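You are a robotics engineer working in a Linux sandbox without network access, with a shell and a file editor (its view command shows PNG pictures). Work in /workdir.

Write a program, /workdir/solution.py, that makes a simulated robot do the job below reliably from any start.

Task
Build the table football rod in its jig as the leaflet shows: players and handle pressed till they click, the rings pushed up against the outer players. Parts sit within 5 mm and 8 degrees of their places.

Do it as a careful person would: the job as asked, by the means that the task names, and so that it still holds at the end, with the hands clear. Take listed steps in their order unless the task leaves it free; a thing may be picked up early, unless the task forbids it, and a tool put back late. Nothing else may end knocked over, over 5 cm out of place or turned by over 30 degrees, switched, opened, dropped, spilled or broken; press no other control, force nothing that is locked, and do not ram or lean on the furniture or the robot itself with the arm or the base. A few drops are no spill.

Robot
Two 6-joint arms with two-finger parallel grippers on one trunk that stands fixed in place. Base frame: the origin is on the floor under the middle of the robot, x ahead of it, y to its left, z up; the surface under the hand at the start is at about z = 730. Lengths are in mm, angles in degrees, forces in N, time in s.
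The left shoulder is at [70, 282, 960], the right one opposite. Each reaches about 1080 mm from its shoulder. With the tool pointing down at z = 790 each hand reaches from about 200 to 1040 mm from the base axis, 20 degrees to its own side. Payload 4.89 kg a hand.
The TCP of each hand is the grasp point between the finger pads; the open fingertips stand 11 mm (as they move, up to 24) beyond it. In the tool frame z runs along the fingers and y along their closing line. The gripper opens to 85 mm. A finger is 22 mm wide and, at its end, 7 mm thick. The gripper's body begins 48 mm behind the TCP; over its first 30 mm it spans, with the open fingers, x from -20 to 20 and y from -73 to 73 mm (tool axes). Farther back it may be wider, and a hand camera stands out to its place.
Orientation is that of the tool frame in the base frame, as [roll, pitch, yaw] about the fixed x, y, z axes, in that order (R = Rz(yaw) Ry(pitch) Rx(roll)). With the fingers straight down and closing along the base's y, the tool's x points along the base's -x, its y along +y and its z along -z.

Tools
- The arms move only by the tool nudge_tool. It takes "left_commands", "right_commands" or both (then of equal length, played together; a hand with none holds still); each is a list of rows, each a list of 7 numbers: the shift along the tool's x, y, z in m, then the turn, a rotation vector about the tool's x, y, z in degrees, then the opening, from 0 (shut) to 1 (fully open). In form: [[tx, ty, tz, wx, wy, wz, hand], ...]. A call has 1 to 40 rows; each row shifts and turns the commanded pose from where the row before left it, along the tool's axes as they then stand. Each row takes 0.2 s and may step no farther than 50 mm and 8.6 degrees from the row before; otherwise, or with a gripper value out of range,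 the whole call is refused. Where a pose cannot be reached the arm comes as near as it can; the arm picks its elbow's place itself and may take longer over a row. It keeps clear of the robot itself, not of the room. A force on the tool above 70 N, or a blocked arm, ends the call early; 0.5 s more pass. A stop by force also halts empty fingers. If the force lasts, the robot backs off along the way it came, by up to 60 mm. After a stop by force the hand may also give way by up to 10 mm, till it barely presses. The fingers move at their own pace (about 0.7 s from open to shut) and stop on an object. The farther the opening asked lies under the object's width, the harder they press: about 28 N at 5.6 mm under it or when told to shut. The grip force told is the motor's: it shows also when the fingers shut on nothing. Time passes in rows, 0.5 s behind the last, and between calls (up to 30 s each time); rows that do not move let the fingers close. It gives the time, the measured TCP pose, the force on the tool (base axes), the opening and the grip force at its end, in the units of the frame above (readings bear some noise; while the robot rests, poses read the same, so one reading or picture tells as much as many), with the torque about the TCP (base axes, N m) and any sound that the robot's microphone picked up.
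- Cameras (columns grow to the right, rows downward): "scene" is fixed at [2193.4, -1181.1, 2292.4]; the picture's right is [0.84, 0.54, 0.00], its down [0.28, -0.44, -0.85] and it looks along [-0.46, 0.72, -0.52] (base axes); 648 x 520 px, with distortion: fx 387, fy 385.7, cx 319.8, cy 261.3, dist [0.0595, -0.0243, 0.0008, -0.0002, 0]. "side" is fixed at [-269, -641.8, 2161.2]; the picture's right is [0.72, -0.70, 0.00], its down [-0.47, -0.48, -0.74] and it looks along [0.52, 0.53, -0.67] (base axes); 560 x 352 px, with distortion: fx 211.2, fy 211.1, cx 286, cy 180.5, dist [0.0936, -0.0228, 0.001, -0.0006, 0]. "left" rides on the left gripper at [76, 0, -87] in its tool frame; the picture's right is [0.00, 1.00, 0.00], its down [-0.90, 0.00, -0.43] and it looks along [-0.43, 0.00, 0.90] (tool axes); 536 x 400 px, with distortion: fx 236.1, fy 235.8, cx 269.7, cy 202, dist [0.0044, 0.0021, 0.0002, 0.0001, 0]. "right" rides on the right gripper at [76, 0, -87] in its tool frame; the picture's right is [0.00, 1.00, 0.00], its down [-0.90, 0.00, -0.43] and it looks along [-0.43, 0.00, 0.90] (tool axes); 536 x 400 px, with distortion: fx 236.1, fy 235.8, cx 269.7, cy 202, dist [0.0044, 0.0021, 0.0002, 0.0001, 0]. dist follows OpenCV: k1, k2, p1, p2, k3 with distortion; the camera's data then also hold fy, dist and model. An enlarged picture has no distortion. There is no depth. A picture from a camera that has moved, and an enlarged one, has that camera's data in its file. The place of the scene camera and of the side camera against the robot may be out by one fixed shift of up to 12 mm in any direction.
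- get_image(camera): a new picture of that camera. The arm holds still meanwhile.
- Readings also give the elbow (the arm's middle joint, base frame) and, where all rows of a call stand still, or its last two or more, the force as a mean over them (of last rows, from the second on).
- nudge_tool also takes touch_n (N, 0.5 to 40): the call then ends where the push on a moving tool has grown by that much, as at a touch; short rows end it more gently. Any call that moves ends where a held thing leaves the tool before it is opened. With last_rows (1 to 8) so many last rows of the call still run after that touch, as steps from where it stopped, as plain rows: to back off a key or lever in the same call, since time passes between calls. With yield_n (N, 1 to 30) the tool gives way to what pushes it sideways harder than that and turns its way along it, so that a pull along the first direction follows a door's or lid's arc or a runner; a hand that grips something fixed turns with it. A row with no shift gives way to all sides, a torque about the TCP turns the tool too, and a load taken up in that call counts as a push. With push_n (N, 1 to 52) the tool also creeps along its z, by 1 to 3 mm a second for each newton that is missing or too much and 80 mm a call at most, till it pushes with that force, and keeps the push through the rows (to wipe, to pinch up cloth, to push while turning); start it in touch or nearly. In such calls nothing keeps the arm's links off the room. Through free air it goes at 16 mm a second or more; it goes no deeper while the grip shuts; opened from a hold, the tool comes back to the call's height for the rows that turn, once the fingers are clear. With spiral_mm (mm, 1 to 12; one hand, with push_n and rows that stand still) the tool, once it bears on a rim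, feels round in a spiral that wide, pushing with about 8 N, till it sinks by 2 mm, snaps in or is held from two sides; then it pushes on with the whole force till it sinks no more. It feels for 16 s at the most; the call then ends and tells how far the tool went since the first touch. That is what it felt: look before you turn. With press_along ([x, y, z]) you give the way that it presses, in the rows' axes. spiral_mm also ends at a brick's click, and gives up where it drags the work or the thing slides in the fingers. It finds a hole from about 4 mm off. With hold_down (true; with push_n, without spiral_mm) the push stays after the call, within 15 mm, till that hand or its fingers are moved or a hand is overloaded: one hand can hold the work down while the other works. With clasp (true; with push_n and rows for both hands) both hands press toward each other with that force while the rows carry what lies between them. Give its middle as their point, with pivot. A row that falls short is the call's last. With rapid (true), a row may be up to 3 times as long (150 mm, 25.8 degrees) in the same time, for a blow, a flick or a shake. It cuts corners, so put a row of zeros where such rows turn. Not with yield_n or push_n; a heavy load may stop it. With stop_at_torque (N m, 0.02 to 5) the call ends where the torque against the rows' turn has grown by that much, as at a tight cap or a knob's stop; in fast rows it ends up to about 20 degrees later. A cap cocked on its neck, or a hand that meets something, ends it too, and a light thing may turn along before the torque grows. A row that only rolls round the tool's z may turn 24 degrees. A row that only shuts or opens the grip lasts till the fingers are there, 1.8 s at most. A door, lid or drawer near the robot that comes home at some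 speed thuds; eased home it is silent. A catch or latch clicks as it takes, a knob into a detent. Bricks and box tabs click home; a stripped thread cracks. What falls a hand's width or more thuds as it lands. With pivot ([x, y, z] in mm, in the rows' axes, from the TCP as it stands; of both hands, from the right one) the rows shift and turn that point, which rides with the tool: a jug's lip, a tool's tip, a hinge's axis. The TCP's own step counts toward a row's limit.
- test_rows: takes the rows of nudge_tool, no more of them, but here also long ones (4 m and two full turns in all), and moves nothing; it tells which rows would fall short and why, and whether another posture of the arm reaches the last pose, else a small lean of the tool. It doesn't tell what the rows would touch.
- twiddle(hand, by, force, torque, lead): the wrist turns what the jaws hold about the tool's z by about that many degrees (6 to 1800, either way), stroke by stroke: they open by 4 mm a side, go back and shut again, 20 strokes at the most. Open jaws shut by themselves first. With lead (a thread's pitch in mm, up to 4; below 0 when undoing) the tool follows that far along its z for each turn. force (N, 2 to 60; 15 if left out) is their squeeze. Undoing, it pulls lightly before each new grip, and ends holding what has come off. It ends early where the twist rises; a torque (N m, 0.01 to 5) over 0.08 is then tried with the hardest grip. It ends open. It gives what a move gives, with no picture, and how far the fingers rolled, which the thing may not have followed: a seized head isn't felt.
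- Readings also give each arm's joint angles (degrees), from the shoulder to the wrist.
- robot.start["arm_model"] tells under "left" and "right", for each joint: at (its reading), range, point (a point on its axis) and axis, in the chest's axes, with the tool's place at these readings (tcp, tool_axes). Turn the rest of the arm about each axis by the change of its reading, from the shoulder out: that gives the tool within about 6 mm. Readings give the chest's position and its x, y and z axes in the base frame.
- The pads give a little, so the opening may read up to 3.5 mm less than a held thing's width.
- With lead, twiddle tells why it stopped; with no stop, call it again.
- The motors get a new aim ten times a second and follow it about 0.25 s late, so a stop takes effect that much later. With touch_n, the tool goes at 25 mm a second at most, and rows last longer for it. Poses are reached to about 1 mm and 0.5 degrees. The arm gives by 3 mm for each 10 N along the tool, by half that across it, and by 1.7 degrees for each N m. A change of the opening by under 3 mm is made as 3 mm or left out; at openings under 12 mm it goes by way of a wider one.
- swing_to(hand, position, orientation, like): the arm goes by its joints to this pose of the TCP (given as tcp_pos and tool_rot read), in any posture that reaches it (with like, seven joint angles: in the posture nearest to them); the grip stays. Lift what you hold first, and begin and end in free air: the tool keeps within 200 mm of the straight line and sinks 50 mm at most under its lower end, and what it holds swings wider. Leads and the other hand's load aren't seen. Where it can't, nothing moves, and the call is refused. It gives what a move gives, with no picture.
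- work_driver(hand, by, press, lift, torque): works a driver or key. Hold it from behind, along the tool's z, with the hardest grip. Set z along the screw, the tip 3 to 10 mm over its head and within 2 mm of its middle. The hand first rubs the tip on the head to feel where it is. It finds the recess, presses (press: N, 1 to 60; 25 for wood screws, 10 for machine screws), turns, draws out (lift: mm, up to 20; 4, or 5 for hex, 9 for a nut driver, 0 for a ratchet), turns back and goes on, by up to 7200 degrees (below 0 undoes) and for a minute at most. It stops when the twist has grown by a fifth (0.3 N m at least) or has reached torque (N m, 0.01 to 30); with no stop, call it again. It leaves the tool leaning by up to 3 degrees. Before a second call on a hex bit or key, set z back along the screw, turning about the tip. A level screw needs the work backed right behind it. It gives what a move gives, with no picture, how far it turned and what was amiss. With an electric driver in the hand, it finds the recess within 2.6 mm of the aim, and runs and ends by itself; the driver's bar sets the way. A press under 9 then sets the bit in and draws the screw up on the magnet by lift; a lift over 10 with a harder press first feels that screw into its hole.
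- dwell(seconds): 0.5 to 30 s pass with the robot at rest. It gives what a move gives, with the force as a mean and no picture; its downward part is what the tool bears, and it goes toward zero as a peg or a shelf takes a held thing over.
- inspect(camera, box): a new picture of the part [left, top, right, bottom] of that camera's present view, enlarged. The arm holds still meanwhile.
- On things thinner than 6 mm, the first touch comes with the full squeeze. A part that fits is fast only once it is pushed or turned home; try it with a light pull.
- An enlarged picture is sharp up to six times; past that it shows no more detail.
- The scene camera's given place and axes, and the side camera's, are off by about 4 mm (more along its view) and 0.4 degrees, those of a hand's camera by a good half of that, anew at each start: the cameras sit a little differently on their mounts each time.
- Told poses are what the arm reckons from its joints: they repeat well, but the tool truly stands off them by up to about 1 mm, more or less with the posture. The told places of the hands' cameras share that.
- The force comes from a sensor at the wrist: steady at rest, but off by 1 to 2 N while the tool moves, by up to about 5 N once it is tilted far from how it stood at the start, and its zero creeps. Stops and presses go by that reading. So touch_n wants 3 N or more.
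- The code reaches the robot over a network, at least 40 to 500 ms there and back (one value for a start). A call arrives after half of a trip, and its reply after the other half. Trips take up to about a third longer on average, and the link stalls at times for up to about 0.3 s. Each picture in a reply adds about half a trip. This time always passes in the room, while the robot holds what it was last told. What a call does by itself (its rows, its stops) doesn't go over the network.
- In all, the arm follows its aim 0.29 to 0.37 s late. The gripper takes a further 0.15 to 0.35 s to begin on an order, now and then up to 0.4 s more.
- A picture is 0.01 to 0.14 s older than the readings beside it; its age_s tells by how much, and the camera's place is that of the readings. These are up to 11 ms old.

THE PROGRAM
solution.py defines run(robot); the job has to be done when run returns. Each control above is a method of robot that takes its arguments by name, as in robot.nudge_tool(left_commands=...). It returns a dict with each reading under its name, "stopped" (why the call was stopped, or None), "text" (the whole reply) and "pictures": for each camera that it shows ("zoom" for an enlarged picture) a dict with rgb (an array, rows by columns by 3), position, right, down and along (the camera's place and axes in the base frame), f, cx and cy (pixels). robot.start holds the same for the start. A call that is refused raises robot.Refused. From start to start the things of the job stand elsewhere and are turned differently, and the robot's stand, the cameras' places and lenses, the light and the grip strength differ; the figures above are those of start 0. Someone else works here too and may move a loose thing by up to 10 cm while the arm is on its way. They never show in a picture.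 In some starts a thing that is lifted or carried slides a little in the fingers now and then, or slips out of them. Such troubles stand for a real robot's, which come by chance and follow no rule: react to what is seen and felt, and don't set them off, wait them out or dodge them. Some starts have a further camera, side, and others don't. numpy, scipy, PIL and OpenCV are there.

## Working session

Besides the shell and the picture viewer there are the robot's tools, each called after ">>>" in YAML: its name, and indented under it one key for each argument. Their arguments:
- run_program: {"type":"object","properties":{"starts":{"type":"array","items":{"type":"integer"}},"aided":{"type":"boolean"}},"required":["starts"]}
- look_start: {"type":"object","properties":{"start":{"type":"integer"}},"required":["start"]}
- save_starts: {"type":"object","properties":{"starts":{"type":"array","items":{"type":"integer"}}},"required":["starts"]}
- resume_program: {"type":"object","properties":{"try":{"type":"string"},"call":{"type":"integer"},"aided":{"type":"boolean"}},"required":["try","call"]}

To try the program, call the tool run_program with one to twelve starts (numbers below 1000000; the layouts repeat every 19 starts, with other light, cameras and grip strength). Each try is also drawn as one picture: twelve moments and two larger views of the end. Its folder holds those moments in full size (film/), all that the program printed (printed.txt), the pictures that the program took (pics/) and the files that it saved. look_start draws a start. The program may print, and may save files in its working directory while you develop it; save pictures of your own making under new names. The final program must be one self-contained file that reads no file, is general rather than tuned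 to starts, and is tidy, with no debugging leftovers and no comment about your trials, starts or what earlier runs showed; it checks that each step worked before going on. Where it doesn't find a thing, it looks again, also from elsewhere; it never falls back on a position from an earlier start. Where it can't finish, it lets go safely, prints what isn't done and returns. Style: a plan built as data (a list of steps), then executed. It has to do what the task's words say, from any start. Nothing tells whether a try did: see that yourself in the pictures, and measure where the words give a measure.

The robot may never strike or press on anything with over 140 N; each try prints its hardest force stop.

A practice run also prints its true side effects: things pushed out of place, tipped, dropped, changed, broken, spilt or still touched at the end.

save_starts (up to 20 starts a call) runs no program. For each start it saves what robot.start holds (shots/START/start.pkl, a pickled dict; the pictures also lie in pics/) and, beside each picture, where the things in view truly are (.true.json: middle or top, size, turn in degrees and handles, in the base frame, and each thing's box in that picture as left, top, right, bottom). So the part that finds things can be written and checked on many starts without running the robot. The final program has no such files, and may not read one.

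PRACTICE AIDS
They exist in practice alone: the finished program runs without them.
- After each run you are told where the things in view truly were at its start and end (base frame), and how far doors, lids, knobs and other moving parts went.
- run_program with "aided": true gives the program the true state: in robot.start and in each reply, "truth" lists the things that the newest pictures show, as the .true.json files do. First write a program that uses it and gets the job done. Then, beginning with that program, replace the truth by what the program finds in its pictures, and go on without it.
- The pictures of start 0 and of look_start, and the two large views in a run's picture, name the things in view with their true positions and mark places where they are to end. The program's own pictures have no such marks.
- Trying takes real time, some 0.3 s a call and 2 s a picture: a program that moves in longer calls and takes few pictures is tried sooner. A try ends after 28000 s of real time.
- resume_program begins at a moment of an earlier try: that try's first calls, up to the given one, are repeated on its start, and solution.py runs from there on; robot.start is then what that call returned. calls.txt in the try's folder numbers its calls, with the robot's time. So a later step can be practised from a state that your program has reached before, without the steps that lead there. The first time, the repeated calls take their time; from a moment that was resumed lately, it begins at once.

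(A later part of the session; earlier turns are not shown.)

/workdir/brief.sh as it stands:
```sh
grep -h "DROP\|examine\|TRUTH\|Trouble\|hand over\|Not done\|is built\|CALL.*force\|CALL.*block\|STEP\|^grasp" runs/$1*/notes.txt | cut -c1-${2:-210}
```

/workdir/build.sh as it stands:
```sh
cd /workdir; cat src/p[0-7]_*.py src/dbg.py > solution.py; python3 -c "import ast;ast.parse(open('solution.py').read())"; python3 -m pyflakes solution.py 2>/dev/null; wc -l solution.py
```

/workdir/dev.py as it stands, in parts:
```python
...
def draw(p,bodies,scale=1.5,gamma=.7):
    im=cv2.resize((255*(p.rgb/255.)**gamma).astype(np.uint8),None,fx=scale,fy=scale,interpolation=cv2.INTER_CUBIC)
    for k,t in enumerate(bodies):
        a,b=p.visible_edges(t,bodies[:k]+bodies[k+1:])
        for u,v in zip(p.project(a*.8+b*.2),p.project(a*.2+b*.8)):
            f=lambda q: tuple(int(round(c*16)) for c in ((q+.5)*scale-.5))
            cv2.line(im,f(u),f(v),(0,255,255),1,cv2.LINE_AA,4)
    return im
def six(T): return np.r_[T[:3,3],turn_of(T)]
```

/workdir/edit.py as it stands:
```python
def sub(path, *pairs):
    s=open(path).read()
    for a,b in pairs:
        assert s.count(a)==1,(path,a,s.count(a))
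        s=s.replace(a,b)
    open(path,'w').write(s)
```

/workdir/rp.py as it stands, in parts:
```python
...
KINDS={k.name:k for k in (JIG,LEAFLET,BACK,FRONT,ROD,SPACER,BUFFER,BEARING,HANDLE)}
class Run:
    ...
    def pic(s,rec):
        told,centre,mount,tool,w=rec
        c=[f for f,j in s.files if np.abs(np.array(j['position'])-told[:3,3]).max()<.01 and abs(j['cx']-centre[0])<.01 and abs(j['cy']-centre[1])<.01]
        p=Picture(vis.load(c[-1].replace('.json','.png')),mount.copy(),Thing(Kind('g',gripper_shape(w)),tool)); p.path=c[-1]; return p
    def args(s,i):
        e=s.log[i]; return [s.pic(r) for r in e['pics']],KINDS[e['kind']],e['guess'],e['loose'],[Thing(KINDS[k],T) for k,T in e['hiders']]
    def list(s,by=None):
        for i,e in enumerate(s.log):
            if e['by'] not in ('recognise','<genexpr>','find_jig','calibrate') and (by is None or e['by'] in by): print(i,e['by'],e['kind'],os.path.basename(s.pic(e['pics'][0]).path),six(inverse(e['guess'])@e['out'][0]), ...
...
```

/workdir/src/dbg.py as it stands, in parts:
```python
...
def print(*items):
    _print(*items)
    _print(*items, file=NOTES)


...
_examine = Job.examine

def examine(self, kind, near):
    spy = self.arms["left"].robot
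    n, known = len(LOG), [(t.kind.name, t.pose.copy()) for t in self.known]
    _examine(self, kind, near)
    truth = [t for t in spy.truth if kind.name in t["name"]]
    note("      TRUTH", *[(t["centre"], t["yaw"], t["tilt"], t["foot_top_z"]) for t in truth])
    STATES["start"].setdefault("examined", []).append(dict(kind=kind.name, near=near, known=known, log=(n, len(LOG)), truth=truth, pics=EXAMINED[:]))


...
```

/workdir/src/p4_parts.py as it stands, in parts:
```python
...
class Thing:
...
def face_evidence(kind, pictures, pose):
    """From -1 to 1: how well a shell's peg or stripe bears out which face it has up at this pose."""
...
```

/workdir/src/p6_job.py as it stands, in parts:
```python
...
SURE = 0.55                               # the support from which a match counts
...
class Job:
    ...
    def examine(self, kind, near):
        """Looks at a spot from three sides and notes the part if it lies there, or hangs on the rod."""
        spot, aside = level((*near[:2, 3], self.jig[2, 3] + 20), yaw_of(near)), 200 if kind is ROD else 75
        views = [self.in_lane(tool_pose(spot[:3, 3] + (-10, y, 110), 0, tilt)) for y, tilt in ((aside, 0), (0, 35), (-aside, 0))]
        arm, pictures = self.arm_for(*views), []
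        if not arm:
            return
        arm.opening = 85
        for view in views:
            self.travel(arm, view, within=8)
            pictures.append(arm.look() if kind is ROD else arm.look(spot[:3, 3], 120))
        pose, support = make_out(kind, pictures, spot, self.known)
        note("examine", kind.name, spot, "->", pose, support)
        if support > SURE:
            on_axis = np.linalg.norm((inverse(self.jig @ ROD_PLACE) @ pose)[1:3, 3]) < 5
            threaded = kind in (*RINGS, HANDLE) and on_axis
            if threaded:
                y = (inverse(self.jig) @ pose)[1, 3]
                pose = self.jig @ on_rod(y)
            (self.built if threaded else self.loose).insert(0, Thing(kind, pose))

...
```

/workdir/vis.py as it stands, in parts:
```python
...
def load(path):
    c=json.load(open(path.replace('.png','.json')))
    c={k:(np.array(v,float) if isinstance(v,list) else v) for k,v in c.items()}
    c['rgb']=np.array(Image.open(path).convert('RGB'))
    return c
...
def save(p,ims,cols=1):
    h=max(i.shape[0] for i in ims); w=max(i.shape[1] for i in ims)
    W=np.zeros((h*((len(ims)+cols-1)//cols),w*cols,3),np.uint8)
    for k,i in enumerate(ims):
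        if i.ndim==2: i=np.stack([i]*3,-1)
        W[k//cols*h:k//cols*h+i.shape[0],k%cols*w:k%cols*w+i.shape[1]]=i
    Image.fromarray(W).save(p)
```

```bash
cd /workdir && bash brief.sh 032_start16 170; grep -h "AT call" runs/032_start16/notes.txt | tail -3
```

```text
STEP find the jig and the parts
STEP lay the left back shell
grasp left (429.7 418.8 756.3 | -75.9 -163.2 -0.2) 28.00 hold (-15.0 0.0 26.6 | 0.0 180.0 0.0) 0.00
      DROP back shell (490.0 201.4 810.9 | -0.2 -179.7 0.2) lean False call 50
Trouble in 'lay the left back shell': the back shell slipped out of the fingers
STEP lay the left back shell
examine back shell (505.2 201.5 750.3 | 0.0 0.0 -0.1) -> (500.8 282.2 747.1 | 90.2 4.6 4.7) 0.78
      TRUTH ([502.0, 272.0, 747.0], -2.0, 90, [730.0, 764.0]) ([383.0, -166.0, 739.0], 33.0, 0, [730.0, 748.0]) ([420.0, -322.0, 739.0], 63.0, 0, [730.0, 748.0])
grasp left (491.1 274.2 774.0 | 9.7 -179.7 -0.6) 14.00 hold (-10.0 27.0 7.0 | -0.0 127.3 -127.3) 80
examine back shell (459.8 445.4 750.3 | 0.0 0.0 -0.3) -> (459.9 444.8 730.1 | 0.3 0.2 1.0) 0.86
      TRUTH ([461.0, 443.0, 739.0], -89.0, 0, [730.0, 748.0]) ([383.0, -166.0, 739.0], 33.0, 0, [730.0, 748.0]) ([420.0, -322.0, 739.0], 63.0, 0, [730.0, 748.0])
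grasp left (445.1 444.7 757.3 | -1.6 179.9 -0.2) 28.00 hold (-15.0 0.0 26.6 | 0.0 180.0 0.0) 0.00
STEP lay the middle back shell
grasp right (391.7 -178.7 756.8 | 157.7 -86.3 0.3) 28.00 hold (-15.0 0.0 26.6 | 0.0 180.0 0.0) 0.00
      DROP back shell (407.7 -145.0 834.1 | 139.1 -113.7 0.4) lean False call 120
Trouble in 'lay the middle back shell': the back shell slipped out of the fingers
STEP lay the middle back shell
examine back shell (404.5 -129.9 750.3 | 0.0 0.0 101.5) -> (390.1 -155.9 730.3 | 0.5 0.3 110.6) 0.80
      TRUTH ([507.0, 199.0, 770.0], -90.0, 0, [761.0, 779.0]) ([389.0, -156.0, 739.0], 20.0, 0, [730.0, 748.0]) ([420.0, -322.0, 739.0], 63.0, 0, [730.0, 748.0])
grasp right (382.1 -137.2 756.9 | -147.6 102.8 -0.2) 34.00 hold (20.0 0.0 26.6 | 0.0 180.0 0.0) 2.00
STEP lay the right back shell
grasp right (433.8 -328.3 756.1 | 174.7 -43.1 0.3) 28.00 hold (-15.0 0.0 26.6 | 0.0 180.0 0.0) 0.00
      DROP back shell (433.7 -328.9 834.2 | -174.6 43.1 0.1) lean False call 162
Trouble in 'lay the right back shell': the back shell slipped out of the fingers
STEP lay the right back shell
examine back shell (420.5 -321.9 750.3 | 0.0 0.0 152.3) -> (434.8 -306.5 729.9 | 0.1 0.2 160.0) 0.84
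      TRUTH ([507.0, 199.0, 770.0], -90.0, 0, [761.0, 779.0]) ([506.0, 10.0, 770.0], -90.0, 0, [761.0, 779.0]) ([433.0, -307.0, 739.0], 70.0, 0, [730.0, 748.0])
grasp right (447.6 -312.0 756.8 | 177.2 -31.3 0.3) 28.00 hold (-15.0 0.0 26.6 | 0.0 180.0 0.0) 0.00
STEP lay the rod
grasp right (678.6 -30.3 772.0 | 121.2 120.8 12.6) 15.60 hold (-0.0 0.0 14.0 | 0.0 180.0 0.0) 0.00
STEP lay the left front shell
grasp right (456.6 299.5 757.2 | 180.0 1.3 0.0) 28.00 hold (-15.0 0.0 26.6 | 0.0 180.0 0.0) 0.00
      DROP front shell (461.4 276.2 833.8 | -174.7 43.1 0.2) lean False call 234
Trouble in 'lay the left front shell': the front shell slipped out of the fingers
STEP lay the left front shell
examine front shell (447.9 283.2 750.3 | 0.0 0.0 152.3) -> (444.2 290.9 730.3 | 0.1 0.6 166.0) 0.85
      TRUTH ([443.0, 290.0, 737.0], 76.0, 0, [730.0, 744.0]) ([371.0, 84.0, 737.0], 52.0, 0, [730.0, 744.0]) ([483.0, -515.0, 737.0], -37.0, 0, [730.0, 744.0])
grasp right (457.8 286.7 756.4 | -178.6 21.6 -0.0) 28.00 hold (-15.0 0.0 26.6 | 0.0 180.0 0.0) 0.00
STEP press the left player shut
STEP lay the middle front shell
grasp right (383.2 74.8 756.6 | -170.2 58.3 -0.4) 28.00 hold (-15.0 0.0 26.6 | 0.0 180.0 0.0) 0.00
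      DROP front shell (403.8 54.2 859.0 | 106.5 -74.2 -3.1) lean True call 304
Trouble in 'lay the middle front shell': the front shell slipped out of the fingers
STEP lay the middle front shell
examine front shell (384.6 49.5 750.3 | 0.0 0.0 98.0) -> (367.8 36.5 730.6 | -0.1 -0.2 44.6) 0.90
      TRUTH ([506.0, 199.0, 782.0], -90.0, 0, [775.0, 789.0]) ([368.0, 36.0, 737.0], -45.0, 0, [730.0, 744.0]) ([483.0, -515.0, 737.0], -37.0, 0, [730.0, 744.0])
grasp left (357.5 26.0 757.0 | 68.7 -166.3 0.1) 28.00 hold (-15.0 0.0 26.6 | 0.0 180.0 0.0) 0.00
STEP press the middle player shut
STEP lay the right front shell
grasp right (473.8 -527.4 756.7 | 81.4 -160.5 -0.0) 28.00 hold (-15.0 0.0 26.6 | 0.0 180.0 0.0) 0.00
      DROP front shell (474.6 -526.2 833.7 | 80.8 -160.7 0.1) lean False call 363
Trouble in 'lay the right front shell': the front shell slipped out of the fingers
STEP lay the right front shell
examine front shell (483.9 -513.6 750.3 | 0.0 0.0 53.4) -> (479.2 -514.3 730.3 | 0.5 0.5 22.5) 0.80
      TRUTH ([506.0, 199.0, 782.0], -90.0, 0, [775.0, 789.0]) ([507.0, 9.0, 782.0], -90.0, 0, [775.0, 789.0]) ([479.0, -515.0, 737.0], -67.0, 0, [730.0, 744.0])
grasp right (465.7 -520.5 757.2 | 35.8 -176.2 -0.2) 28.00 hold (-15.0 0.0 26.6 | 0.0 180.0 0.0) 0.00
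STEP press the right player shut
STEP thread the left spacer
grasp left (625.0 205.3 766.1 | 120.9 -120.9 -12.4) 28.80 hold (5.5 0.0 16.8 | 0.0 180.0 0.0) 0.00
STEP thread the left buffer
grasp left (622.1 -22.7 767.5 | 126.5 -127.4 -0.0) 32.00 hold (-0.0 0.0 15.6 | 0.0 180.0 0.0) 0.00
STEP thread the right spacer
grasp right (621.6 118.7 766.9 | -127.4 -126.9 -0.1) 29.60 hold (5.5 0.0 16.8 | 0.0 180.0 0.0) 0.00
STEP thread the right buffer
grasp right (622.5 -89.1 767.5 | 127.4 127.0 -0.2) 32.00 hold (-0.0 0.0 15.6 | 0.0 180.0 0.0) 0.00
STEP thread the bearing
grasp right (622.1 52.8 767.7 | 127.3 127.3 0.2) 36.00 hold (2.0 0.0 14.3 | 0.0 180.0 0.0) 0.00
STEP put the handle on
grasp right (622.5 -219.7 765.9 | -127.0 -127.2 -0.1) 31.60 hold (15.0 0.0 15.7 | 0.0 180.0 0.0) 0.00
STEP press the handle home
STEP push the right rings up
STEP push the left rings up
The rod is built.
AT call 548 cpu 125.97 MB 582
AT call 563 cpu 126.36 MB 582
AT call 565 cpu 126.56 MB 582
```

```bash
cd /workdir && grep -c face_evidence runs/032_start14/solution.py; cat rp.py off.py; cat t11.py; sed -n 1,60p dev.py
```

```text
2
from dev import *
import pickle
KINDS={k.name:k for k in (JIG,LEAFLET,BACK,FRONT,ROD,SPACER,BUFFER,BEARING,HANDLE)}
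class Run:
    def __init__(s,name):
        s.dir=glob.glob(f'runs/{name}*')[0]; s.log=pickle.load(open(s.dir+'/log.pkl','rb'))
        s.files=[(f,json.load(open(f))) for f in sorted(glob.glob(s.dir+'/pics/*.json')) if 'true' not in f]
    def pic(s,rec):
        told,centre,mount,tool,w=rec
        c=[f for f,j in s.files if np.abs(np.array(j['position'])-told[:3,3]).max()<.01 and abs(j['cx']-centre[0])<.01 and abs(j['cy']-centre[1])<.01]
        p=Picture(vis.load(c[-1].replace('.json','.png')),mount.copy(),Thing(Kind('g',gripper_shape(w)),tool)); p.path=c[-1]; return p
    def args(s,i):
        e=s.log[i]; return [s.pic(r) for r in e['pics']],KINDS[e['kind']],e['guess'],e['loose'],[Thing(KINDS[k],T) for k,T in e['hiders']]
    def list(s,by=None):
        for i,e in enumerate(s.log):
            if e['by'] not in ('recognise','<genexpr>','find_jig','calibrate') and (by is None or e['by'] in by): print(i,e['by'],e['kind'],os.path.basename(s.pic(e['pics'][0]).path),six(inverse(e['guess'])@e['out'][0]),round(e['out'][1],2))
    def show(s,i,scale=1.5,more=()):
        pics,kind,guess,loose,hid=s.args(i); p=pics[0]
        im=cv2.resize((255*(p.rgb/255.)**.7).astype(np.uint8),None,fx=scale,fy=scale,interpolation=cv2.INTER_CUBIC)
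        for j,col in zip((i,*more),((0,255,255),(255,255,0),(255,0,255))):
            _,kind,_,_,hid=s.args(j)
            a,b=p.visible_edges(Thing(kind,s.log[j]['out'][0]),hid)
            for u,v in zip(p.project(a*.8+b*.2),p.project(a*.2+b*.8)):
                f=lambda q: tuple(int(round(c*16)) for c in ((q+.5)*scale-.5))
                cv2.line(im,f(u),f(v),col,1,cv2.LINE_AA,4)
        return im
from dev import *
import pickle
def note(*a): pass
for f in sorted(glob.glob('/workdir/src/p[5-7]_*.py')): exec(compile(open(f).read(),f,'exec'))
KINDS={k.name:k for k in (JIG,LEAFLET,*PARTS)}
def offjob(st):
    job=Job.__new__(Job); job.last_seen={}; job.misses=0
    for name in ("fixed","built","loose"): setattr(job,name,[Thing(KINDS[k],p.copy()) for k,p in st[name]])
    job.arm_for=lambda *a: 'arm'
    return job
from rp import *
R=Run('030_start12'); ims=[]
idx=[i for i,e in enumerate(R.log) if len(e['pics'])==3]
groups=[idx[k:k+11] for k in range(0,len(idx),11)]
for g in groups:
    for i in g: e=R.log[i]; print(i,six(e['guess']),'->',six(e['out'][0]),round(e['out'][1],2))
    print()
    best=max(g[8:],key=lambda i:R.log[i]['out'][1])
    pics,kind,_,_,hid=R.args(best)
    for p in pics: ims.append(draw(p,[Thing(kind,R.log[best]['out'][0])],1.0))
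vis.save('v/a.png',ims,3); print(pics[0].rgb.shape)
import glob,json,os,re,time,sys
import vis
for f in sorted(glob.glob('/workdir/src/p[0-4]_*.py')): exec(compile(open(f).read(),f,'exec'))
np.set_printoptions(suppress=True,precision=2,linewidth=200)
MOUNT=np.eye(4); MOUNT[:3,:3]=Rotation.from_matrix(np.array([[0,1,0],[-.9028,0,-.4301],[-.4301,0,.9028]]).T).as_matrix(); MOUNT[:3,3]=[75.5,0,-87.1]
def getpic(path,mount=None,opening=85):
    p=Picture(vis.load(path),np.eye(4) if mount is None else mount,None); p.gripper=Thing(Kind("g",gripper_shape(opening)),p.told@inverse(MOUNT)); p.path=path
    return p
def survey(n):
    fs=sorted(f for f in glob.glob(f'runs/018_start{n}/pics/0*.png') if not f.split('/')[-1].startswith('000'))
    M={'left':np.eye(4),'right':np.eye(4)}
    P=[getpic(f,M['left' if 'left' in f else 'right']) for f in fs]
    return [P[i] for i in (0,1,2,3,8,9)],P[4:8],P[10:14],json.load(open(f'runs/018_start{n}/truth.json'))
def draw(p,bodies,scale=1.5,gamma=.7):
    im=cv2.resize((255*(p.rgb/255.)**gamma).astype(np.uint8),None,fx=scale,fy=scale,interpolation=cv2.INTER_CUBIC)
    for k,t in enumerate(bodies):
        a,b=p.visible_edges(t,bodies[:k]+bodies[k+1:])
        for u,v in zip(p.project(a*.8+b*.2),p.project(a*.2+b*.8)):
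            f=lambda q: tuple(int(round(c*16)) for c in ((q+.5)*scale-.5))
            cv2.line(im,f(u),f(v),(0,255,255),1,cv2.LINE_AA,4)
    return im
def six(T): return np.r_[T[:3,3],turn_of(T)]
```

```bash
cd /workdir && cat > t12.py <<'E'
from rp import *
import dev
dev.note=lambda *a: None
def cases(names):
    for name in names:
        R=Run(name); S=pickle.load(open(R.dir+'/states.pkl','rb'))
        for e in S['start'].get('examined',[]):
            if e['log'][1]>e['log'][0]: yield R,e
if __name__=='__main__':
  for n,(R,e) in enumerate(cases(sys.argv[1:])):
    spot,recs=e['pics']; pics=[R.pic(r) for r in recs]; kind=KINDS[e['kind']]
    known=[Thing(KINDS[k],p) for k,p in e['known']]
    out=[R.log[i]['out'] for i in range(e['log'][1]-3,e['log'][1])]
    print(n,e['kind'],[(round(p[2,2],2),round(s,2),round(float(face_evidence(kind,pics,p)),2)) for p,s in out], min([(np.hypot(*(np.array(t['centre'][:2])-out[-1][0][:2,3])).round(),t['tilt']) for t in e['truth']]))
    if n==2:
        vis.save('v/a.png',[draw(p,[Thing(kind,o[0])],1.0) for o in ([out[-1]]) for p in pics]+[draw(p,[],1.0) for p in pics],3)
        for i in range(*e['log']): print(six(R.log[i]['guess']),six(R.log[i]['out'][0]),round(R.log[i]['out'][1],2),face_evidence(kind,pics,R.log[i]['out'][0]))
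E
python3 t12.py 032_start14 032_start16
```

```text
0 back shell [(np.float64(-0.84), 0.29, 0.84), (np.float64(-0.81), 0.38, 0.81), (np.float64(0.96), 0.38, 0.96)] (np.float64(17.0), 0)
1 back shell [(np.float64(-0.66), 0.61, 0.66), (np.float64(-0.94), 0.58, 0.94), (np.float64(1.0), 0.79, 1.0)] (np.float64(0.0), 0)
2 back shell [(np.float64(1.0), 0.76, -0.33), (np.float64(-0.84), 0.65, 0.84), (np.float64(-1.0), 0.76, 0.33)] (np.float64(0.0), 0)
[344.05  78.59 731.45  -6.67  -4.03 -39.38] [341.7   80.78 729.49  -1.48   0.72 -40.47] 0.79 -0.3332016168761859
[347.15  82.66 733.07  36.51 -19.12 -35.44] [343.67  82.47 727.85  16.44  -7.75 -39.83] 0.56 -0.31737004071683445
[348.32  84.87 737.8   79.49 -33.43 -27.23] [349.71  89.83 738.16  98.1  -42.5  -23.79] 0.38 0.27132155705152383
[346.89  83.95 742.88 121.93 -46.73 -13.98] [344.53  84.14 743.94 139.08 -51.23 -12.69] 0.66 0.8414788262411065
[343.68  80.42 745.33 163.2  -58.49   5.98] [ 341.99   80.7   743.91 -167.52   61.68    0.64] 0.74 0.3332120582847994
[ 340.59   76.35  743.71 -134.84   45.15  -24.35] [ 341.44   80.27  744.59 -161.86   58.81   -5.85] 0.65 0.32957076214962744
[339.41  74.14 738.97 -92.66  28.11 -34.51] [339.78  79.75 736.7  -64.85  23.5  -42.71] 0.39 -0.388561349351462
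[340.85  75.07 733.9  -49.81  11.73 -39.18] [339.68  79.02 732.11 -54.42  20.95 -40.01] 0.45 -0.5445620817403246
[341.7   80.78 729.49  -1.48   0.72 -40.47] [341.67  80.87 729.62  -1.27   0.99 -40.59] 0.76 -0.33320687833557805
[344.53  84.14 743.94 139.08 -51.23 -12.69] [344.49  84.1  744.01 139.45 -51.26 -12.78] 0.65 0.8446081176660035
[ 341.99   80.7   743.91 -167.52   61.68    0.64] [ 342.03   80.7   743.97 -167.61   61.76    0.98] 0.76 0.33321845596761795
3 back shell [(np.float64(-0.82), 0.5, 0.82), (np.float64(-0.88), 0.53, 0.88), (np.float64(-1.0), 0.78, 1.0)] (np.float64(0.0), 180)
4 back shell [(np.float64(-0.86), 0.58, 0.86), (np.float64(-0.9), 0.58, 0.9), (np.float64(1.0), 0.71, 1.0)] (np.float64(0.0), 0)
5 back shell [(np.float64(-0.85), 0.55, 0.85), (np.float64(-0.86), 0.59, 0.86), (np.float64(1.0), 0.79, 1.0)] (np.float64(1.0), 0)
6 back shell [(np.float64(1.0), 0.77, 1.0), (np.float64(-0.88), 0.61, 0.88), (np.float64(1.0), 0.75, 1.0)] (np.float64(1.0), 0)
7 front shell [(np.float64(0.91), 0.47, 0.91), (np.float64(0.97), 0.7, 0.97), (np.float64(0.98), 0.67, 0.98)] (np.float64(1.0), 10)
8 front shell [(np.float64(0.92), 0.75, 0.92), (np.float64(0.92), 0.77, 0.92), (np.float64(0.92), 0.76, 0.92)] (np.float64(3.0), 23)
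9 front shell [(np.float64(-0.99), 0.63, 0.99), (np.float64(-1.0), 0.77, 1.0), (np.float64(-1.0), 0.76, 1.0)] (np.float64(0.0), 180)
10 front shell [(np.float64(0.83), 0.44, 0.83), (np.float64(0.81), 0.49, 0.81), (np.float64(1.0), 0.79, 1.0)] (np.float64(1.0), 0)
11 spacer [(np.float64(0.97), 0.73, 0.0), (np.float64(0.97), 0.74, 0.0), (np.float64(0.98), 0.75, 0.0)] (np.float64(1.0), 90)
12 back shell [(np.float64(-0.99), 0.34, 0.99), (np.float64(-0.73), 0.41, 0.73), (np.float64(-0.01), 0.78, 0.01)] (np.float64(10.0), 90)
13 back shell [(np.float64(-0.88), 0.57, 0.88), (np.float64(-0.88), 0.63, 0.88), (np.float64(1.0), 0.86, 1.0)] (np.float64(2.0), 0)
14 back shell [(np.float64(-0.78), 0.54, 0.78), (np.float64(1.0), 0.78, 1.0), (np.float64(1.0), 0.8, 1.0)] (np.float64(1.0), 0)
15 back shell [(np.float64(-0.87), 0.45, 0.87), (np.float64(-0.86), 0.48, 0.86), (np.float64(1.0), 0.84, 1.0)] (np.float64(2.0), 0)
16 front shell [(np.float64(0.9), 0.51, 0.9), (np.float64(1.0), 0.84, 1.0), (np.float64(1.0), 0.85, 1.0)] (np.float64(2.0), 0)
17 front shell [(np.float64(0.7), 0.48, 0.7), (np.float64(0.84), 0.54, 0.84), (np.float64(1.0), 0.9, 1.0)] (np.float64(1.0), 0)
18 front shell [(np.float64(0.88), 0.47, 0.88), (np.float64(0.87), 0.5, 0.87), (np.float64(1.0), 0.8, 1.0)] (np.float64(1.0), 0)
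```

View /workdir/v/a.png

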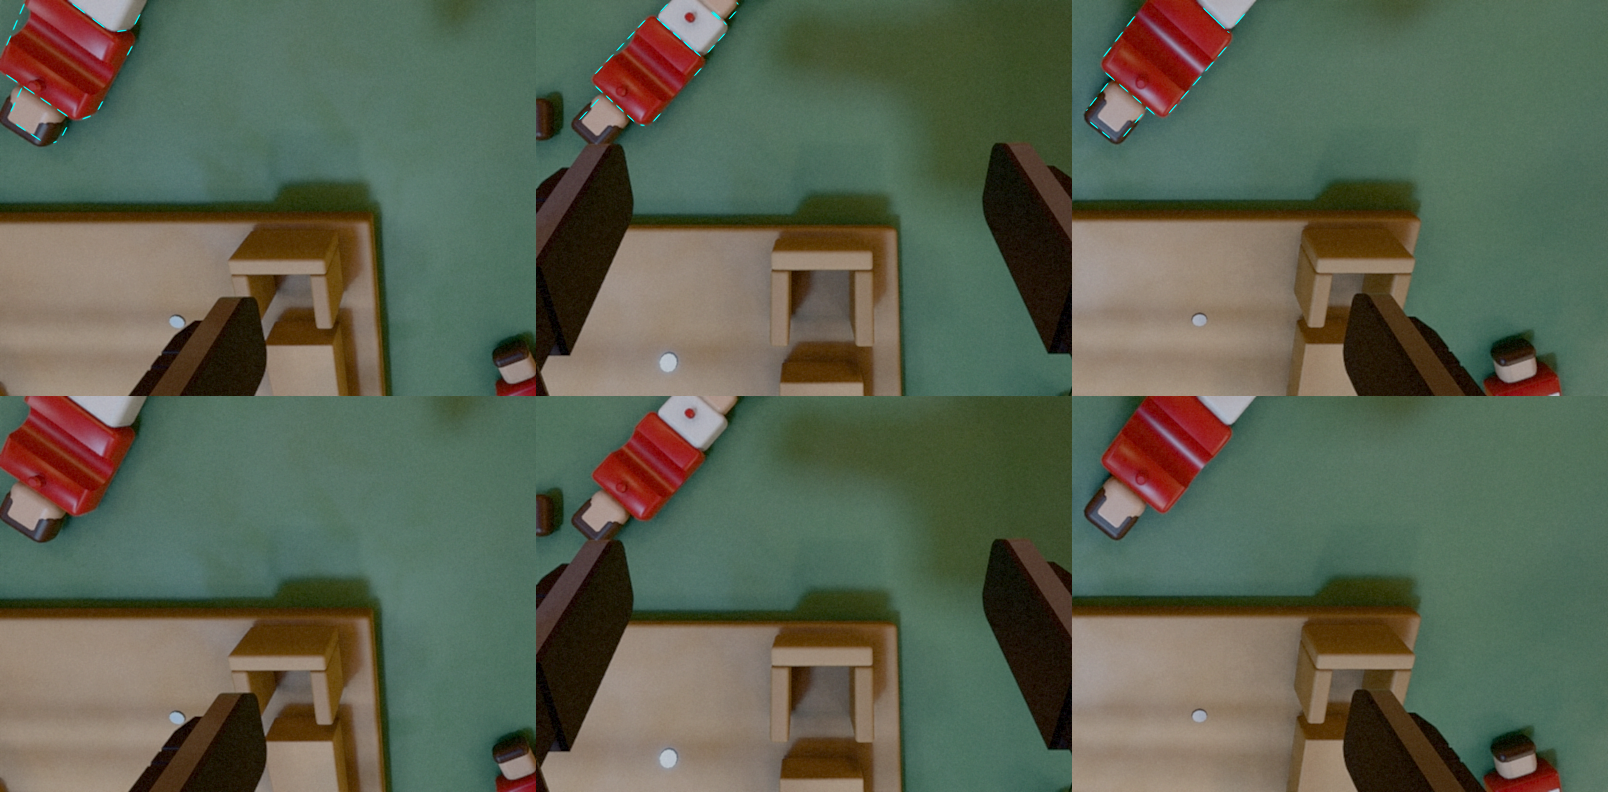

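```bash
cd /workdir && python3 - <<'E'
from edit import sub
sub('src/p6_job.py',
('''    def examine(self, kind, near):
        """Looks at a spot from three sides and notes the part if it lies there, or hangs on the rod."""''',
'''    def examine(self, kind, near, again=True):
        """Looks at a spot from three sides and notes the part if it lies there, or hangs on the rod."""'''),
('''        if support > SURE:
            on_axis''','''        if again and support > 0.3 and np.linalg.norm((pose - spot)[:2, 3]) > 40:
            self.examine(kind, pose, again=False)
        elif support > SURE:
            on_axis'''))
sub('src/dbg.py',('def examine(self, kind, near):','def examine(self, kind, near, again=True):'),('_examine(self, kind, near)\n','_examine(self, kind, near, again)\n'))
E
bash build.sh; echo 'DROPS = (1, 0.7, ("spacer","buffer","bearing","handle","rod"))' >> solution.py
```

```text
1648 solution.py
```

>>> run_program:
  starts: [7,13]
  aided: true

```text
start 7: the program ran to its end; ended at 855 s after 490 calls; force stops 0; side effects: none; picture: runs/033_start7/film.png
truly, at the start (base frame, mm): player back shell middle [435.0, 389.0, 739.0], turned -49.0 degrees; player back shell middle [328.0, -178.0, 739.0], turned -159.0 degrees; player back shell middle [392.0, -468.0, 739.0], turned 38.0 degrees; football rod middle [631.0, -30.0, 758.0], turned 0.0 degrees; spacer middle [572.0, 124.0, 749.0], turned 0.0 degrees; buffer middle [572.0, -24.0, 751.0], turned 91.0 degrees; spacer middle [572.0, 199.0, 749.0], turned 0.0 degrees; buffer middle [572.0, -89.0, 751.0], turned -90.0 degrees; bearing middle [572.0, 55.0, 753.0], turned 180.0 degrees; player front shell middle [560.0, 398.0, 737.0], turned 31.0 degrees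; player front shell middle [342.0, 113.0, 737.0], turned 2.0 degrees; player front shell middle [435.0, -306.0, 737.0], turned 103.0 degrees; rod handle middle [572.0, -205.0, 750.0], turned -2.0 degrees; leaflet middle [804.0, 67.0, 863.0], turned -80.0 degrees
truly, at the end (base frame, mm): player back shell middle [457.0, 199.0, 770.0], turned -90.0 degrees; player back shell middle [456.0, 11.0, 770.0], turned -90.0 degrees; player back shell middle [456.0, -180.0, 770.0], turned -90.0 degrees; football rod middle [475.0, -24.0, 775.0], turned 180.0 degrees; spacer middle [475.0, -203.0, 774.0], turned 0.0 degrees; buffer middle [475.0, 242.0, 774.0], turned 180.0 degrees; spacer middle [475.0, 222.0, 774.0], turned 0.0 degrees; buffer middle [475.0, -223.0, 774.0], turned 0.0 degrees; bearing middle [475.0, -248.0, 774.0], turned 0.0 degrees; player front shell middle [457.0, 199.0, 782.0], turned -90.0 degrees; player front shell middle [456.0, 11.0, 782.0], turned -90.0 degrees; player front shell middle [456.0, -180.0, 782.0], turned -90.0 degrees; rod handle middle [475.0, -324.0, 774.0], turned 180.0 degrees; wash nozzle middle [430.0, -840.0, 746.0], turned -90.0 degrees; wash nozzle middle [370.0, -840.0, 746.0], turned -90.0 degrees; wash nozzle middle [490.0, -840.0, 746.0], turned -90.0 degrees
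Trouble in 'lay the rod': the rod slipped out of the fingers
Trouble in 'thread the left buffer': the buffer slipped out of the fingers
Trouble in 'put the handle on': the handle slipped out of the fingers
The rod is built.

start 13: the program ran to its end; ended at 1104 s after 604 calls; force stops 0; side effects: none; picture: runs/033_start13/film.png
truly, at the start (base frame, mm): player back shell middle [380.0, 190.0, 739.0], turned -150.0 degrees; player back shell middle [384.0, -168.0, 739.0], turned 9.0 degrees; player back shell middle [562.0, -483.0, 739.0], turned 4.0 degrees; football rod middle [681.0, -80.0, 758.0], turned 0.0 degrees; spacer middle [622.0, 74.0, 749.0], turned 0.0 degrees; buffer middle [622.0, -74.0, 751.0], turned 91.0 degrees; spacer middle [622.0, 149.0, 749.0], turned 0.0 degrees; buffer middle [622.0, -139.0, 751.0], turned -90.0 degrees; bearing middle [622.0, 5.0, 753.0], turned 180.0 degrees; player front shell middle [543.0, 311.0, 737.0], turned 44.0 degrees; player front shell middle [379.0, 7.0, 737.0], turned 23.0 degrees; player front shell middle [479.0, -355.0, 737.0], turned 63.0 degrees; rod handle middle [622.0, -255.0, 750.0], turned -2.0 degrees; leaflet middle [857.0, -44.0, 863.0], turned -82.0 degrees
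truly, at the end (base frame, mm): player back shell middle [506.0, 149.0, 770.0], turned -90.0 degrees; player back shell middle [506.0, -39.0, 770.0], turned -90.0 degrees; player back shell middle [507.0, -229.0, 770.0], turned -90.0 degrees; football rod middle [525.0, -73.0, 775.0], turned -180.0 degrees; spacer middle [525.0, -253.0, 774.0], turned -180.0 degrees; buffer middle [525.0, 193.0, 774.0], turned 0.0 degrees; spacer middle [525.0, 173.0, 774.0], turned 0.0 degrees; buffer middle [526.0, -273.0, 774.0], turned 0.0 degrees; bearing middle [526.0, -297.0, 774.0], turned 178.0 degrees; player front shell middle [506.0, 149.0, 782.0], turned -90.0 degrees; player front shell middle [506.0, -39.0, 782.0], turned -90.0 degrees; player front shell middle [507.0, -230.0, 782.0], turned -90.0 degrees; rod handle middle [526.0, -373.0, 774.0], turned 0.0 degrees; wash nozzle middle [420.0, -890.0, 746.0], turned -90.0 degrees; wash nozzle middle [480.0, -890.0, 746.0], turned -90.0 degrees
Trouble in 'lay the left back shell': the back shell slipped out of the fingers
Trouble in 'thread the right spacer': the spacer slipped out of the fingers
Trouble in 'thread the right spacer': the spacer lies where no hand can take it
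Trouble in 'put the handle on': the handle slipped out of the fingers
The rod is built.
```

```bash
cd /workdir && bash brief.sh 033_start7 190; echo; bash brief.sh 033_start13 190
```

```text
STEP find the jig and the parts
STEP lay the left back shell
grasp left (423.6 378.5 756.0 | -62.0 168.9 -0.1) 27.90 hold (-15.0 0.0 26.6 | 0.0 180.0 0.0) 0.00
STEP lay the middle back shell
grasp right (322.9 -163.2 756.8 | -101.9 -148.2 0.0) 27.90 hold (-15.0 0.0 26.6 | 0.0 180.0 0.0) 0.00
STEP lay the right back shell
grasp right (401.9 -479.3 755.9 | 161.9 -78.5 -0.6) 27.90 hold (-15.0 0.0 26.6 | 0.0 180.0 0.0) 0.00
STEP lay the rod
grasp right (628.9 -30.3 771.2 | 121.4 120.8 12.6) 15.60 hold (-0.0 0.0 14.0 | 0.0 180.0 0.0) 0.00
      DROP rod (475.3 -25.1 804.5 | 127.2 127.2 0.3) lean False call 121
Trouble in 'lay the rod': the rod slipped out of the fingers
STEP lay the rod
examine rod (475.8 -25.0 749.9 | 0.0 0.0 -89.8) -> (465.2 -47.0 710.4 | -4.7 -5.1 -84.6) 0.50
      TRUTH ([475.0, -24.0, 775.0], 180.0, 90, [762.0, 787.0]) ([572.0, -205.0, 750.0], -2.0, 90, [734.0, 766.0])
examine rod (476.0 -24.0 749.9 | 0.0 0.0 90.0) -> (475.0 -26.1 774.5 | -0.0 -0.0 -90.3) 0.72
      TRUTH ([475.0, -24.0, 775.0], 180.0, 90, [762.0, 787.0]) ([572.0, -205.0, 750.0], -2.0, 90, [734.0, 766.0])
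grasp left (471.8 -26.1 789.3 | 121.4 120.5 12.7) 15.60 hold (-0.0 0.0 14.0 | 0.0 180.0 0.0) 0.00
STEP lay the left front shell
grasp left (567.9 383.6 757.0 | 156.1 -89.6 -0.4) 27.90 hold (-15.0 0.0 26.6 | 0.0 180.0 0.0) 0.00
STEP press the left player shut
STEP lay the middle front shell
grasp left (341.3 96.2 756.6 | 129.1 -125.1 -0.2) 27.90 hold (-15.0 0.0 26.6 | 0.0 180.0 0.0) 0.00
STEP press the middle player shut
STEP lay the right front shell
grasp left (382.1 -318.9 755.8 | -178.8 -19.6 -0.3) 19.90 hold (54.0 0.0 26.5 | 0.0 180.0 0.0) 4.00
STEP press the right player shut
STEP thread the left spacer
grasp left (575.3 203.4 766.1 | 120.7 -121.5 -12.3) 28.90 hold (5.5 0.0 16.8 | 0.0 180.0 0.0) 0.00
STEP thread the left buffer
grasp left (571.9 -25.5 766.9 | 127.3 -126.8 0.1) 31.90 hold (-0.0 0.0 15.6 | 0.0 180.0 0.0) 0.00
      DROP buffer (570.8 -24.8 834.1 | -126.8 127.5 0.2) lean False call 320
Trouble in 'thread the left buffer': the buffer slipped out of the fingers
STEP thread the left buffer
examine buffer (570.8 -24.6 749.9 | 0.0 0.0 89.7) -> (571.9 -23.7 750.7 | -1.7 -1.4 90.0) 0.85
      TRUTH ([572.0, -22.0, 751.0], -180.0, 90, [733.0, 769.0]) ([572.0, -89.0, 751.0], -90.0, 90, [734.0, 768.0])
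grasp left (571.3 -23.8 767.0 | -126.2 126.4 -2.4) 31.90 hold (-0.0 0.0 15.6 | 0.0 180.0 0.0) 0.00
STEP thread the right spacer
grasp right (572.3 118.0 766.4 | -127.4 -127.0 -0.2) 30.00 hold (5.5 0.0 16.8 | 0.0 180.0 0.0) 0.00
STEP thread the right buffer
grasp right (571.8 -89.4 766.4 | -127.5 -127.1 0.2) 31.90 hold (-0.0 0.0 15.6 | 0.0 180.0 0.0) 0.00
STEP thread the bearing
grasp right (572.7 52.2 767.0 | 126.9 127.3 -0.6) 35.50 hold (2.0 0.0 14.3 | 0.0 180.0 0.0) 0.00
STEP put the handle on
grasp right (572.3 -221.0 765.7 | -127.1 -127.3 -0.2) 31.50 hold (15.0 0.0 15.7 | 0.0 180.0 0.0) 0.00
      DROP handle (513.3 -329.2 859.0 | 108.1 107.7 8.3) lean True call 432
Trouble in 'put the handle on': the handle slipped out of the fingers
STEP put the handle on
examine handle (520.4 -317.5 749.9 | 0.0 0.0 -87.0) -> (538.4 -300.8 745.8 | 2.3 -3.7 -91.2) 0.76
      TRUTH ([538.0, -302.0, 746.0], 179.0, 90, [723.0, 769.0])
grasp right (536.7 -317.3 760.6 | 125.5 124.1 2.9) 31.20 hold (15.0 0.0 15.7 | 0.0 180.0 0.0) 0.00
STEP press the handle home
STEP push the right rings up
STEP push the left rings up
The rod is built.

STEP find the jig and the parts
STEP lay the left back shell
examine back shell (379.6 191.2 749.7 | 0.0 0.0 -59.4) -> (375.4 127.3 730.0 | 0.5 0.1 -55.6) 0.84
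examine back shell (375.4 127.3 749.7 | 0.0 0.0 -55.6) -> (375.3 127.4 730.3 | -0.2 0.3 -55.7) 0.67
      TRUTH ([376.0, 126.0, 739.0], -146.0, 0, [730.0, 748.0]) ([384.0, -168.0, 739.0], 9.0, 0, [730.0, 748.0]) ([562.0, -483.0, 739.0], 4.0, 0, [730.0, 748.0])
      TRUTH ([376.0, 126.0, 739.0], -146.0, 0, [730.0, 748.0]) ([384.0, -168.0, 739.0], 9.0, 0, [730.0, 748.0]) ([562.0, -483.0, 739.0], 4.0, 0, [730.0, 748.0])
grasp left (367.5 139.2 755.8 | 84.6 158.9 0.4) 28.10 hold (-15.0 0.0 26.6 | 0.0 180.0 0.0) 0.00
Trouble in 'lay the left back shell': the back shell slipped out of the fingers
STEP lay the left back shell
examine back shell (375.5 126.8 749.7 | 0.0 0.0 -56.1) -> (375.5 128.4 730.3 | -0.2 0.5 -56.2) 0.77
      TRUTH ([376.0, 127.0, 739.0], -146.0, 0, [730.0, 748.0]) ([384.0, -168.0, 739.0], 9.0, 0, [730.0, 748.0]) ([562.0, -483.0, 739.0], 4.0, 0, [730.0, 748.0])
grasp left (367.8 139.9 756.1 | 84.6 158.8 -0.2) 28.10 hold (-15.0 0.0 26.6 | 0.0 180.0 0.0) 0.00
STEP lay the middle back shell
grasp right (386.8 -183.9 756.4 | -136.9 116.5 -0.1) 28.10 hold (-15.0 0.0 26.6 | 0.0 180.0 0.0) 0.00
STEP lay the right back shell
grasp right (563.4 -498.6 756.7 | -130.8 123.5 -0.1) 28.10 hold (-15.0 0.0 26.6 | 0.0 180.0 0.0) 0.00
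STEP lay the rod
grasp right (678.4 -81.0 771.3 | 121.2 120.6 12.8) 15.70 hold (-0.0 0.0 14.0 | 0.0 180.0 0.0) 0.00
STEP lay the left front shell
grasp left (552.8 300.2 756.1 | 165.5 -70.8 -0.4) 28.10 hold (-15.0 0.0 26.6 | 0.0 180.0 0.0) 0.00
STEP press the left player shut
STEP lay the middle front shell
grasp left (384.2 -6.1 756.0 | 150.2 -98.8 -0.0) 28.10 hold (-15.0 0.0 26.6 | 0.0 180.0 0.0) 0.00
STEP press the middle player shut
STEP lay the right front shell
grasp right (431.4 -330.8 756.1 | -174.5 42.7 0.0) 20.00 hold (54.0 0.0 26.5 | 0.0 180.0 0.0) 4.00
STEP press the right player shut
STEP thread the left spacer
grasp left (621.6 155.1 766.5 | -127.0 127.0 -0.4) 29.70 hold (5.5 0.0 16.8 | 0.0 180.0 0.0) 0.00
STEP thread the left buffer
grasp left (621.4 -73.6 767.2 | 127.1 -127.1 0.3) 32.10 hold (-0.0 0.0 15.6 | 0.0 180.0 0.0) 0.00
STEP thread the right spacer
grasp right (621.8 68.3 766.0 | -127.3 -127.1 0.2) 29.70 hold (5.5 0.0 16.8 | 0.0 180.0 0.0) 0.00
      DROP spacer (622.1 67.7 859.2 | 109.4 113.7 2.2) lean True call 326
Trouble in 'thread the right spacer': the spacer slipped out of the fingers
STEP thread the right spacer
examine spacer (627.0 68.8 749.7 | 0.0 0.0 -85.6) -> (547.7 40.8 748.2 | -60.0 -75.1 -66.7) 0.67
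examine spacer (547.7 40.8 749.7 | 0.0 0.0 -81.7) -> (548.1 41.0 749.1 | -57.4 -69.6 -51.9) 0.46
      TRUTH ([548.0, 40.0, 748.0], 80.0, 0, [742.0, 754.0]) ([526.0, 173.0, 774.0], 0.0, 90, [758.0, 790.0])
      TRUTH ([548.0, 40.0, 748.0], 80.0, 0, [742.0, 754.0]) ([526.0, 173.0, 774.0], 0.0, 90, [758.0, 790.0])
examine spacer (554.0 42.0 749.7 | 0.0 0.0 20.0) -> (547.9 41.0 748.8 | 37.8 -80.9 37.4) 0.50
      TRUTH ([548.0, 40.0, 748.0], 80.0, 0, [742.0, 754.0]) ([526.0, 173.0, 774.0], 0.0, 90, [758.0, 790.0])
examine spacer (332.0 -670.0 749.7 | 0.0 0.0 40.0) -> (351.8 -727.2 784.4 | 27.7 -93.4 10.8) 0.03
      TRUTH ([548.0, 40.0, 748.0], 80.0, 0, [742.0, 754.0]) ([526.0, 173.0, 774.0], 0.0, 90, [758.0, 790.0])
examine spacer (682.0 -26.0 749.7 | 0.0 0.0 10.0) -> (635.5 0.8 729.8 | 10.6 -6.7 -0.3) 0.61
examine spacer (635.5 0.8 749.7 | 0.0 0.0 0.3) -> (673.5 -52.8 733.7 | -37.8 25.9 170.4) 0.34
      TRUTH ([548.0, 40.0, 748.0], 80.0, 0, [742.0, 754.0]) ([526.0, 173.0, 774.0], 0.0, 90, [758.0, 790.0])
      TRUTH ([548.0, 40.0, 748.0], 80.0, 0, [742.0, 754.0]) ([526.0, 173.0, 774.0], 0.0, 90, [758.0, 790.0])
examine spacer (684.0 36.0 749.7 | 0.0 0.0 10.0) -> (668.2 -34.6 744.3 | -19.9 -28.5 -5.2) 0.28
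      TRUTH ([548.0, 40.0, 748.0], 80.0, 0, [742.0, 754.0]) ([526.0, 173.0, 774.0], 0.0, 90, [758.0, 790.0])
Trouble in 'thread the right spacer': the spacer lies where no hand can take it
STEP thread the right spacer
examine spacer (546.5 42.3 749.7 | 0.0 0.0 138.5) -> (548.2 40.9 748.5 | 85.5 -60.1 77.7) 0.49
      TRUTH ([548.0, 40.0, 748.0], 80.0, 0, [742.0, 754.0]) ([526.0, 173.0, 774.0], 0.0, 90, [758.0, 790.0])
examine spacer (554.0 42.0 749.7 | 0.0 0.0 90.0) -> (548.2 41.0 748.8 | 39.5 -79.2 32.1) 0.50
      TRUTH ([548.0, 40.0, 748.0], 80.0, 0, [742.0, 754.0]) ([526.0, 173.0, 774.0], 0.0, 90, [758.0, 790.0])
examine spacer (336.0 -672.0 749.7 | 0.0 0.0 110.0) -> (360.3 -722.4 804.5 | 24.1 5.9 90.9) 0.17
      TRUTH ([548.0, 40.0, 748.0], 80.0, 0, [742.0, 754.0]) ([526.0, 173.0, 774.0], 0.0, 90, [758.0, 790.0])
examine spacer (682.0 -32.0 749.7 | 0.0 0.0 10.0) -> (629.8 3.8 746.9 | 7.9 20.1 -7.0) 0.48
examine spacer (629.8 3.8 749.7 | 0.0 0.0 -8.2) -> (548.0 40.3 747.7 | 27.7 -88.1 33.5) 0.74
      TRUTH ([548.0, 40.0, 748.0], 80.0, 0, [742.0, 754.0]) ([526.0, 173.0, 774.0], 0.0, 90, [758.0, 790.0])
      TRUTH ([548.0, 40.0, 748.0], 80.0, 0, [742.0, 754.0]) ([526.0, 173.0, 774.0], 0.0, 90, [758.0, 790.0])
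grasp right (553.5 41.0 770.5 | 170.1 4.3 -45.7) 29.20 hold (21.4 0.0 5.2 | -0.0 -123.0 -0.0) 40
STEP thread the right buffer
examine buffer (621.2 -137.5 749.7 | 0.0 0.0 179.8) -> (622.2 -139.3 750.7 | -1.3 1.2 -90.0) 0.85
      TRUTH ([525.0, 195.0, 774.0], 0.0, 90, [755.0, 793.0]) ([622.0, -139.0, 751.0], -90.0, 90, [734.0, 768.0])
grasp right (622.5 -139.2 766.0 | -126.8 -126.3 1.8) 31.60 hold (-0.0 0.0 15.6 | 0.0 180.0 0.0) 0.00
STEP thread the bearing
grasp right (622.5 2.1 766.3 | -127.3 -126.9 -0.0) 35.60 hold (2.0 0.0 14.3 | 0.0 180.0 0.0) 0.00
STEP put the handle on
grasp right (622.1 -270.2 765.7 | 127.5 127.0 -0.1) 31.60 hold (15.0 0.0 15.7 | 0.0 180.0 0.0) 0.00
      DROP handle (525.4 -452.6 789.2 | -127.1 -126.9 -0.1) lean False call 549
Trouble in 'put the handle on': the handle slipped out of the fingers
STEP put the handle on
examine handle (525.2 -437.7 749.7 | 0.0 0.0 -89.8) -> (511.1 -435.4 745.4 | -0.1 0.4 -90.6) 0.83
      TRUTH ([511.0, -436.0, 746.0], -1.0, 90, [724.0, 768.0])
grasp right (511.0 -450.8 761.7 | -127.8 -126.3 0.3) 31.60 hold (15.0 0.0 15.7 | 0.0 180.0 0.0) 0.00
STEP press the handle home
STEP push the right rings up
STEP push the left rings up
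The rod is built.
```

```bash
cd /workdir && cat > t13.py <<'E'
from rp import *
R=Run(sys.argv[1]); ims=[]
idx=[i for i,e in enumerate(R.log) if len(e['pics'])==3 and e['kind']==sys.argv[2]]
groups={}
for i in idx: groups.setdefault(tuple(np.round(R.log[i]['pics'][0][0][:3,3],2)),[]).append(i)
groups=list(groups.values())
for n,g in enumerate(groups):
    best=max(g[-3:],key=lambda i:R.log[i]['out'][1]); print(n,best,six(R.log[best]['out'][0]),R.log[best]['out'][1])
    if str(n) in sys.argv[3:]:
        pics,kind,_,_,hid=R.args(best)
        for p in pics: ims.append(draw(p,[Thing(kind,R.log[best]['out'][0])],1.0))
vis.save('v/a.png',ims,3)
E
python3 t13.py 033_start13 spacer 0 1 4
```

```text
0 173 [547.74  40.83 748.21 -60.03 -75.14 -66.75] 0.6651102900505066
1 181 [548.08  40.97 749.13 -57.39 -69.62 -51.92] 0.46439480781555176
2 189 [547.92  40.99 748.82  37.82 -80.9   37.35] 0.5037361979484558
3 191 [ 351.81 -727.23  784.44   27.72  -93.35   10.78] 0.03170396387577057
4 199 [635.51   0.81 729.83  10.56  -6.65  -0.3 ] 0.6132703423500061
5 207 [673.52 -52.77 733.74 -37.8   25.91 170.43] 0.34286099672317505
6 215 [618.28   6.9  757.61  45.6  -78.64  43.46] 0.37716636061668396
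7 257 [548.19  40.91 748.55  85.46 -60.14  77.72] 0.4924600124359131
8 265 [548.17  40.99 748.81  39.48 -79.22  32.14] 0.49961259961128235
9 273 [ 360.34 -722.39  804.55   24.06    5.91   90.9 ] 0.17297130823135376
10 281 [626.17   2.26 750.22  20.93  20.1   87.51] 0.8110426068305969
11 289 [548.03  40.26 747.72  27.71 -88.15  33.53] 0.7413261532783508
```

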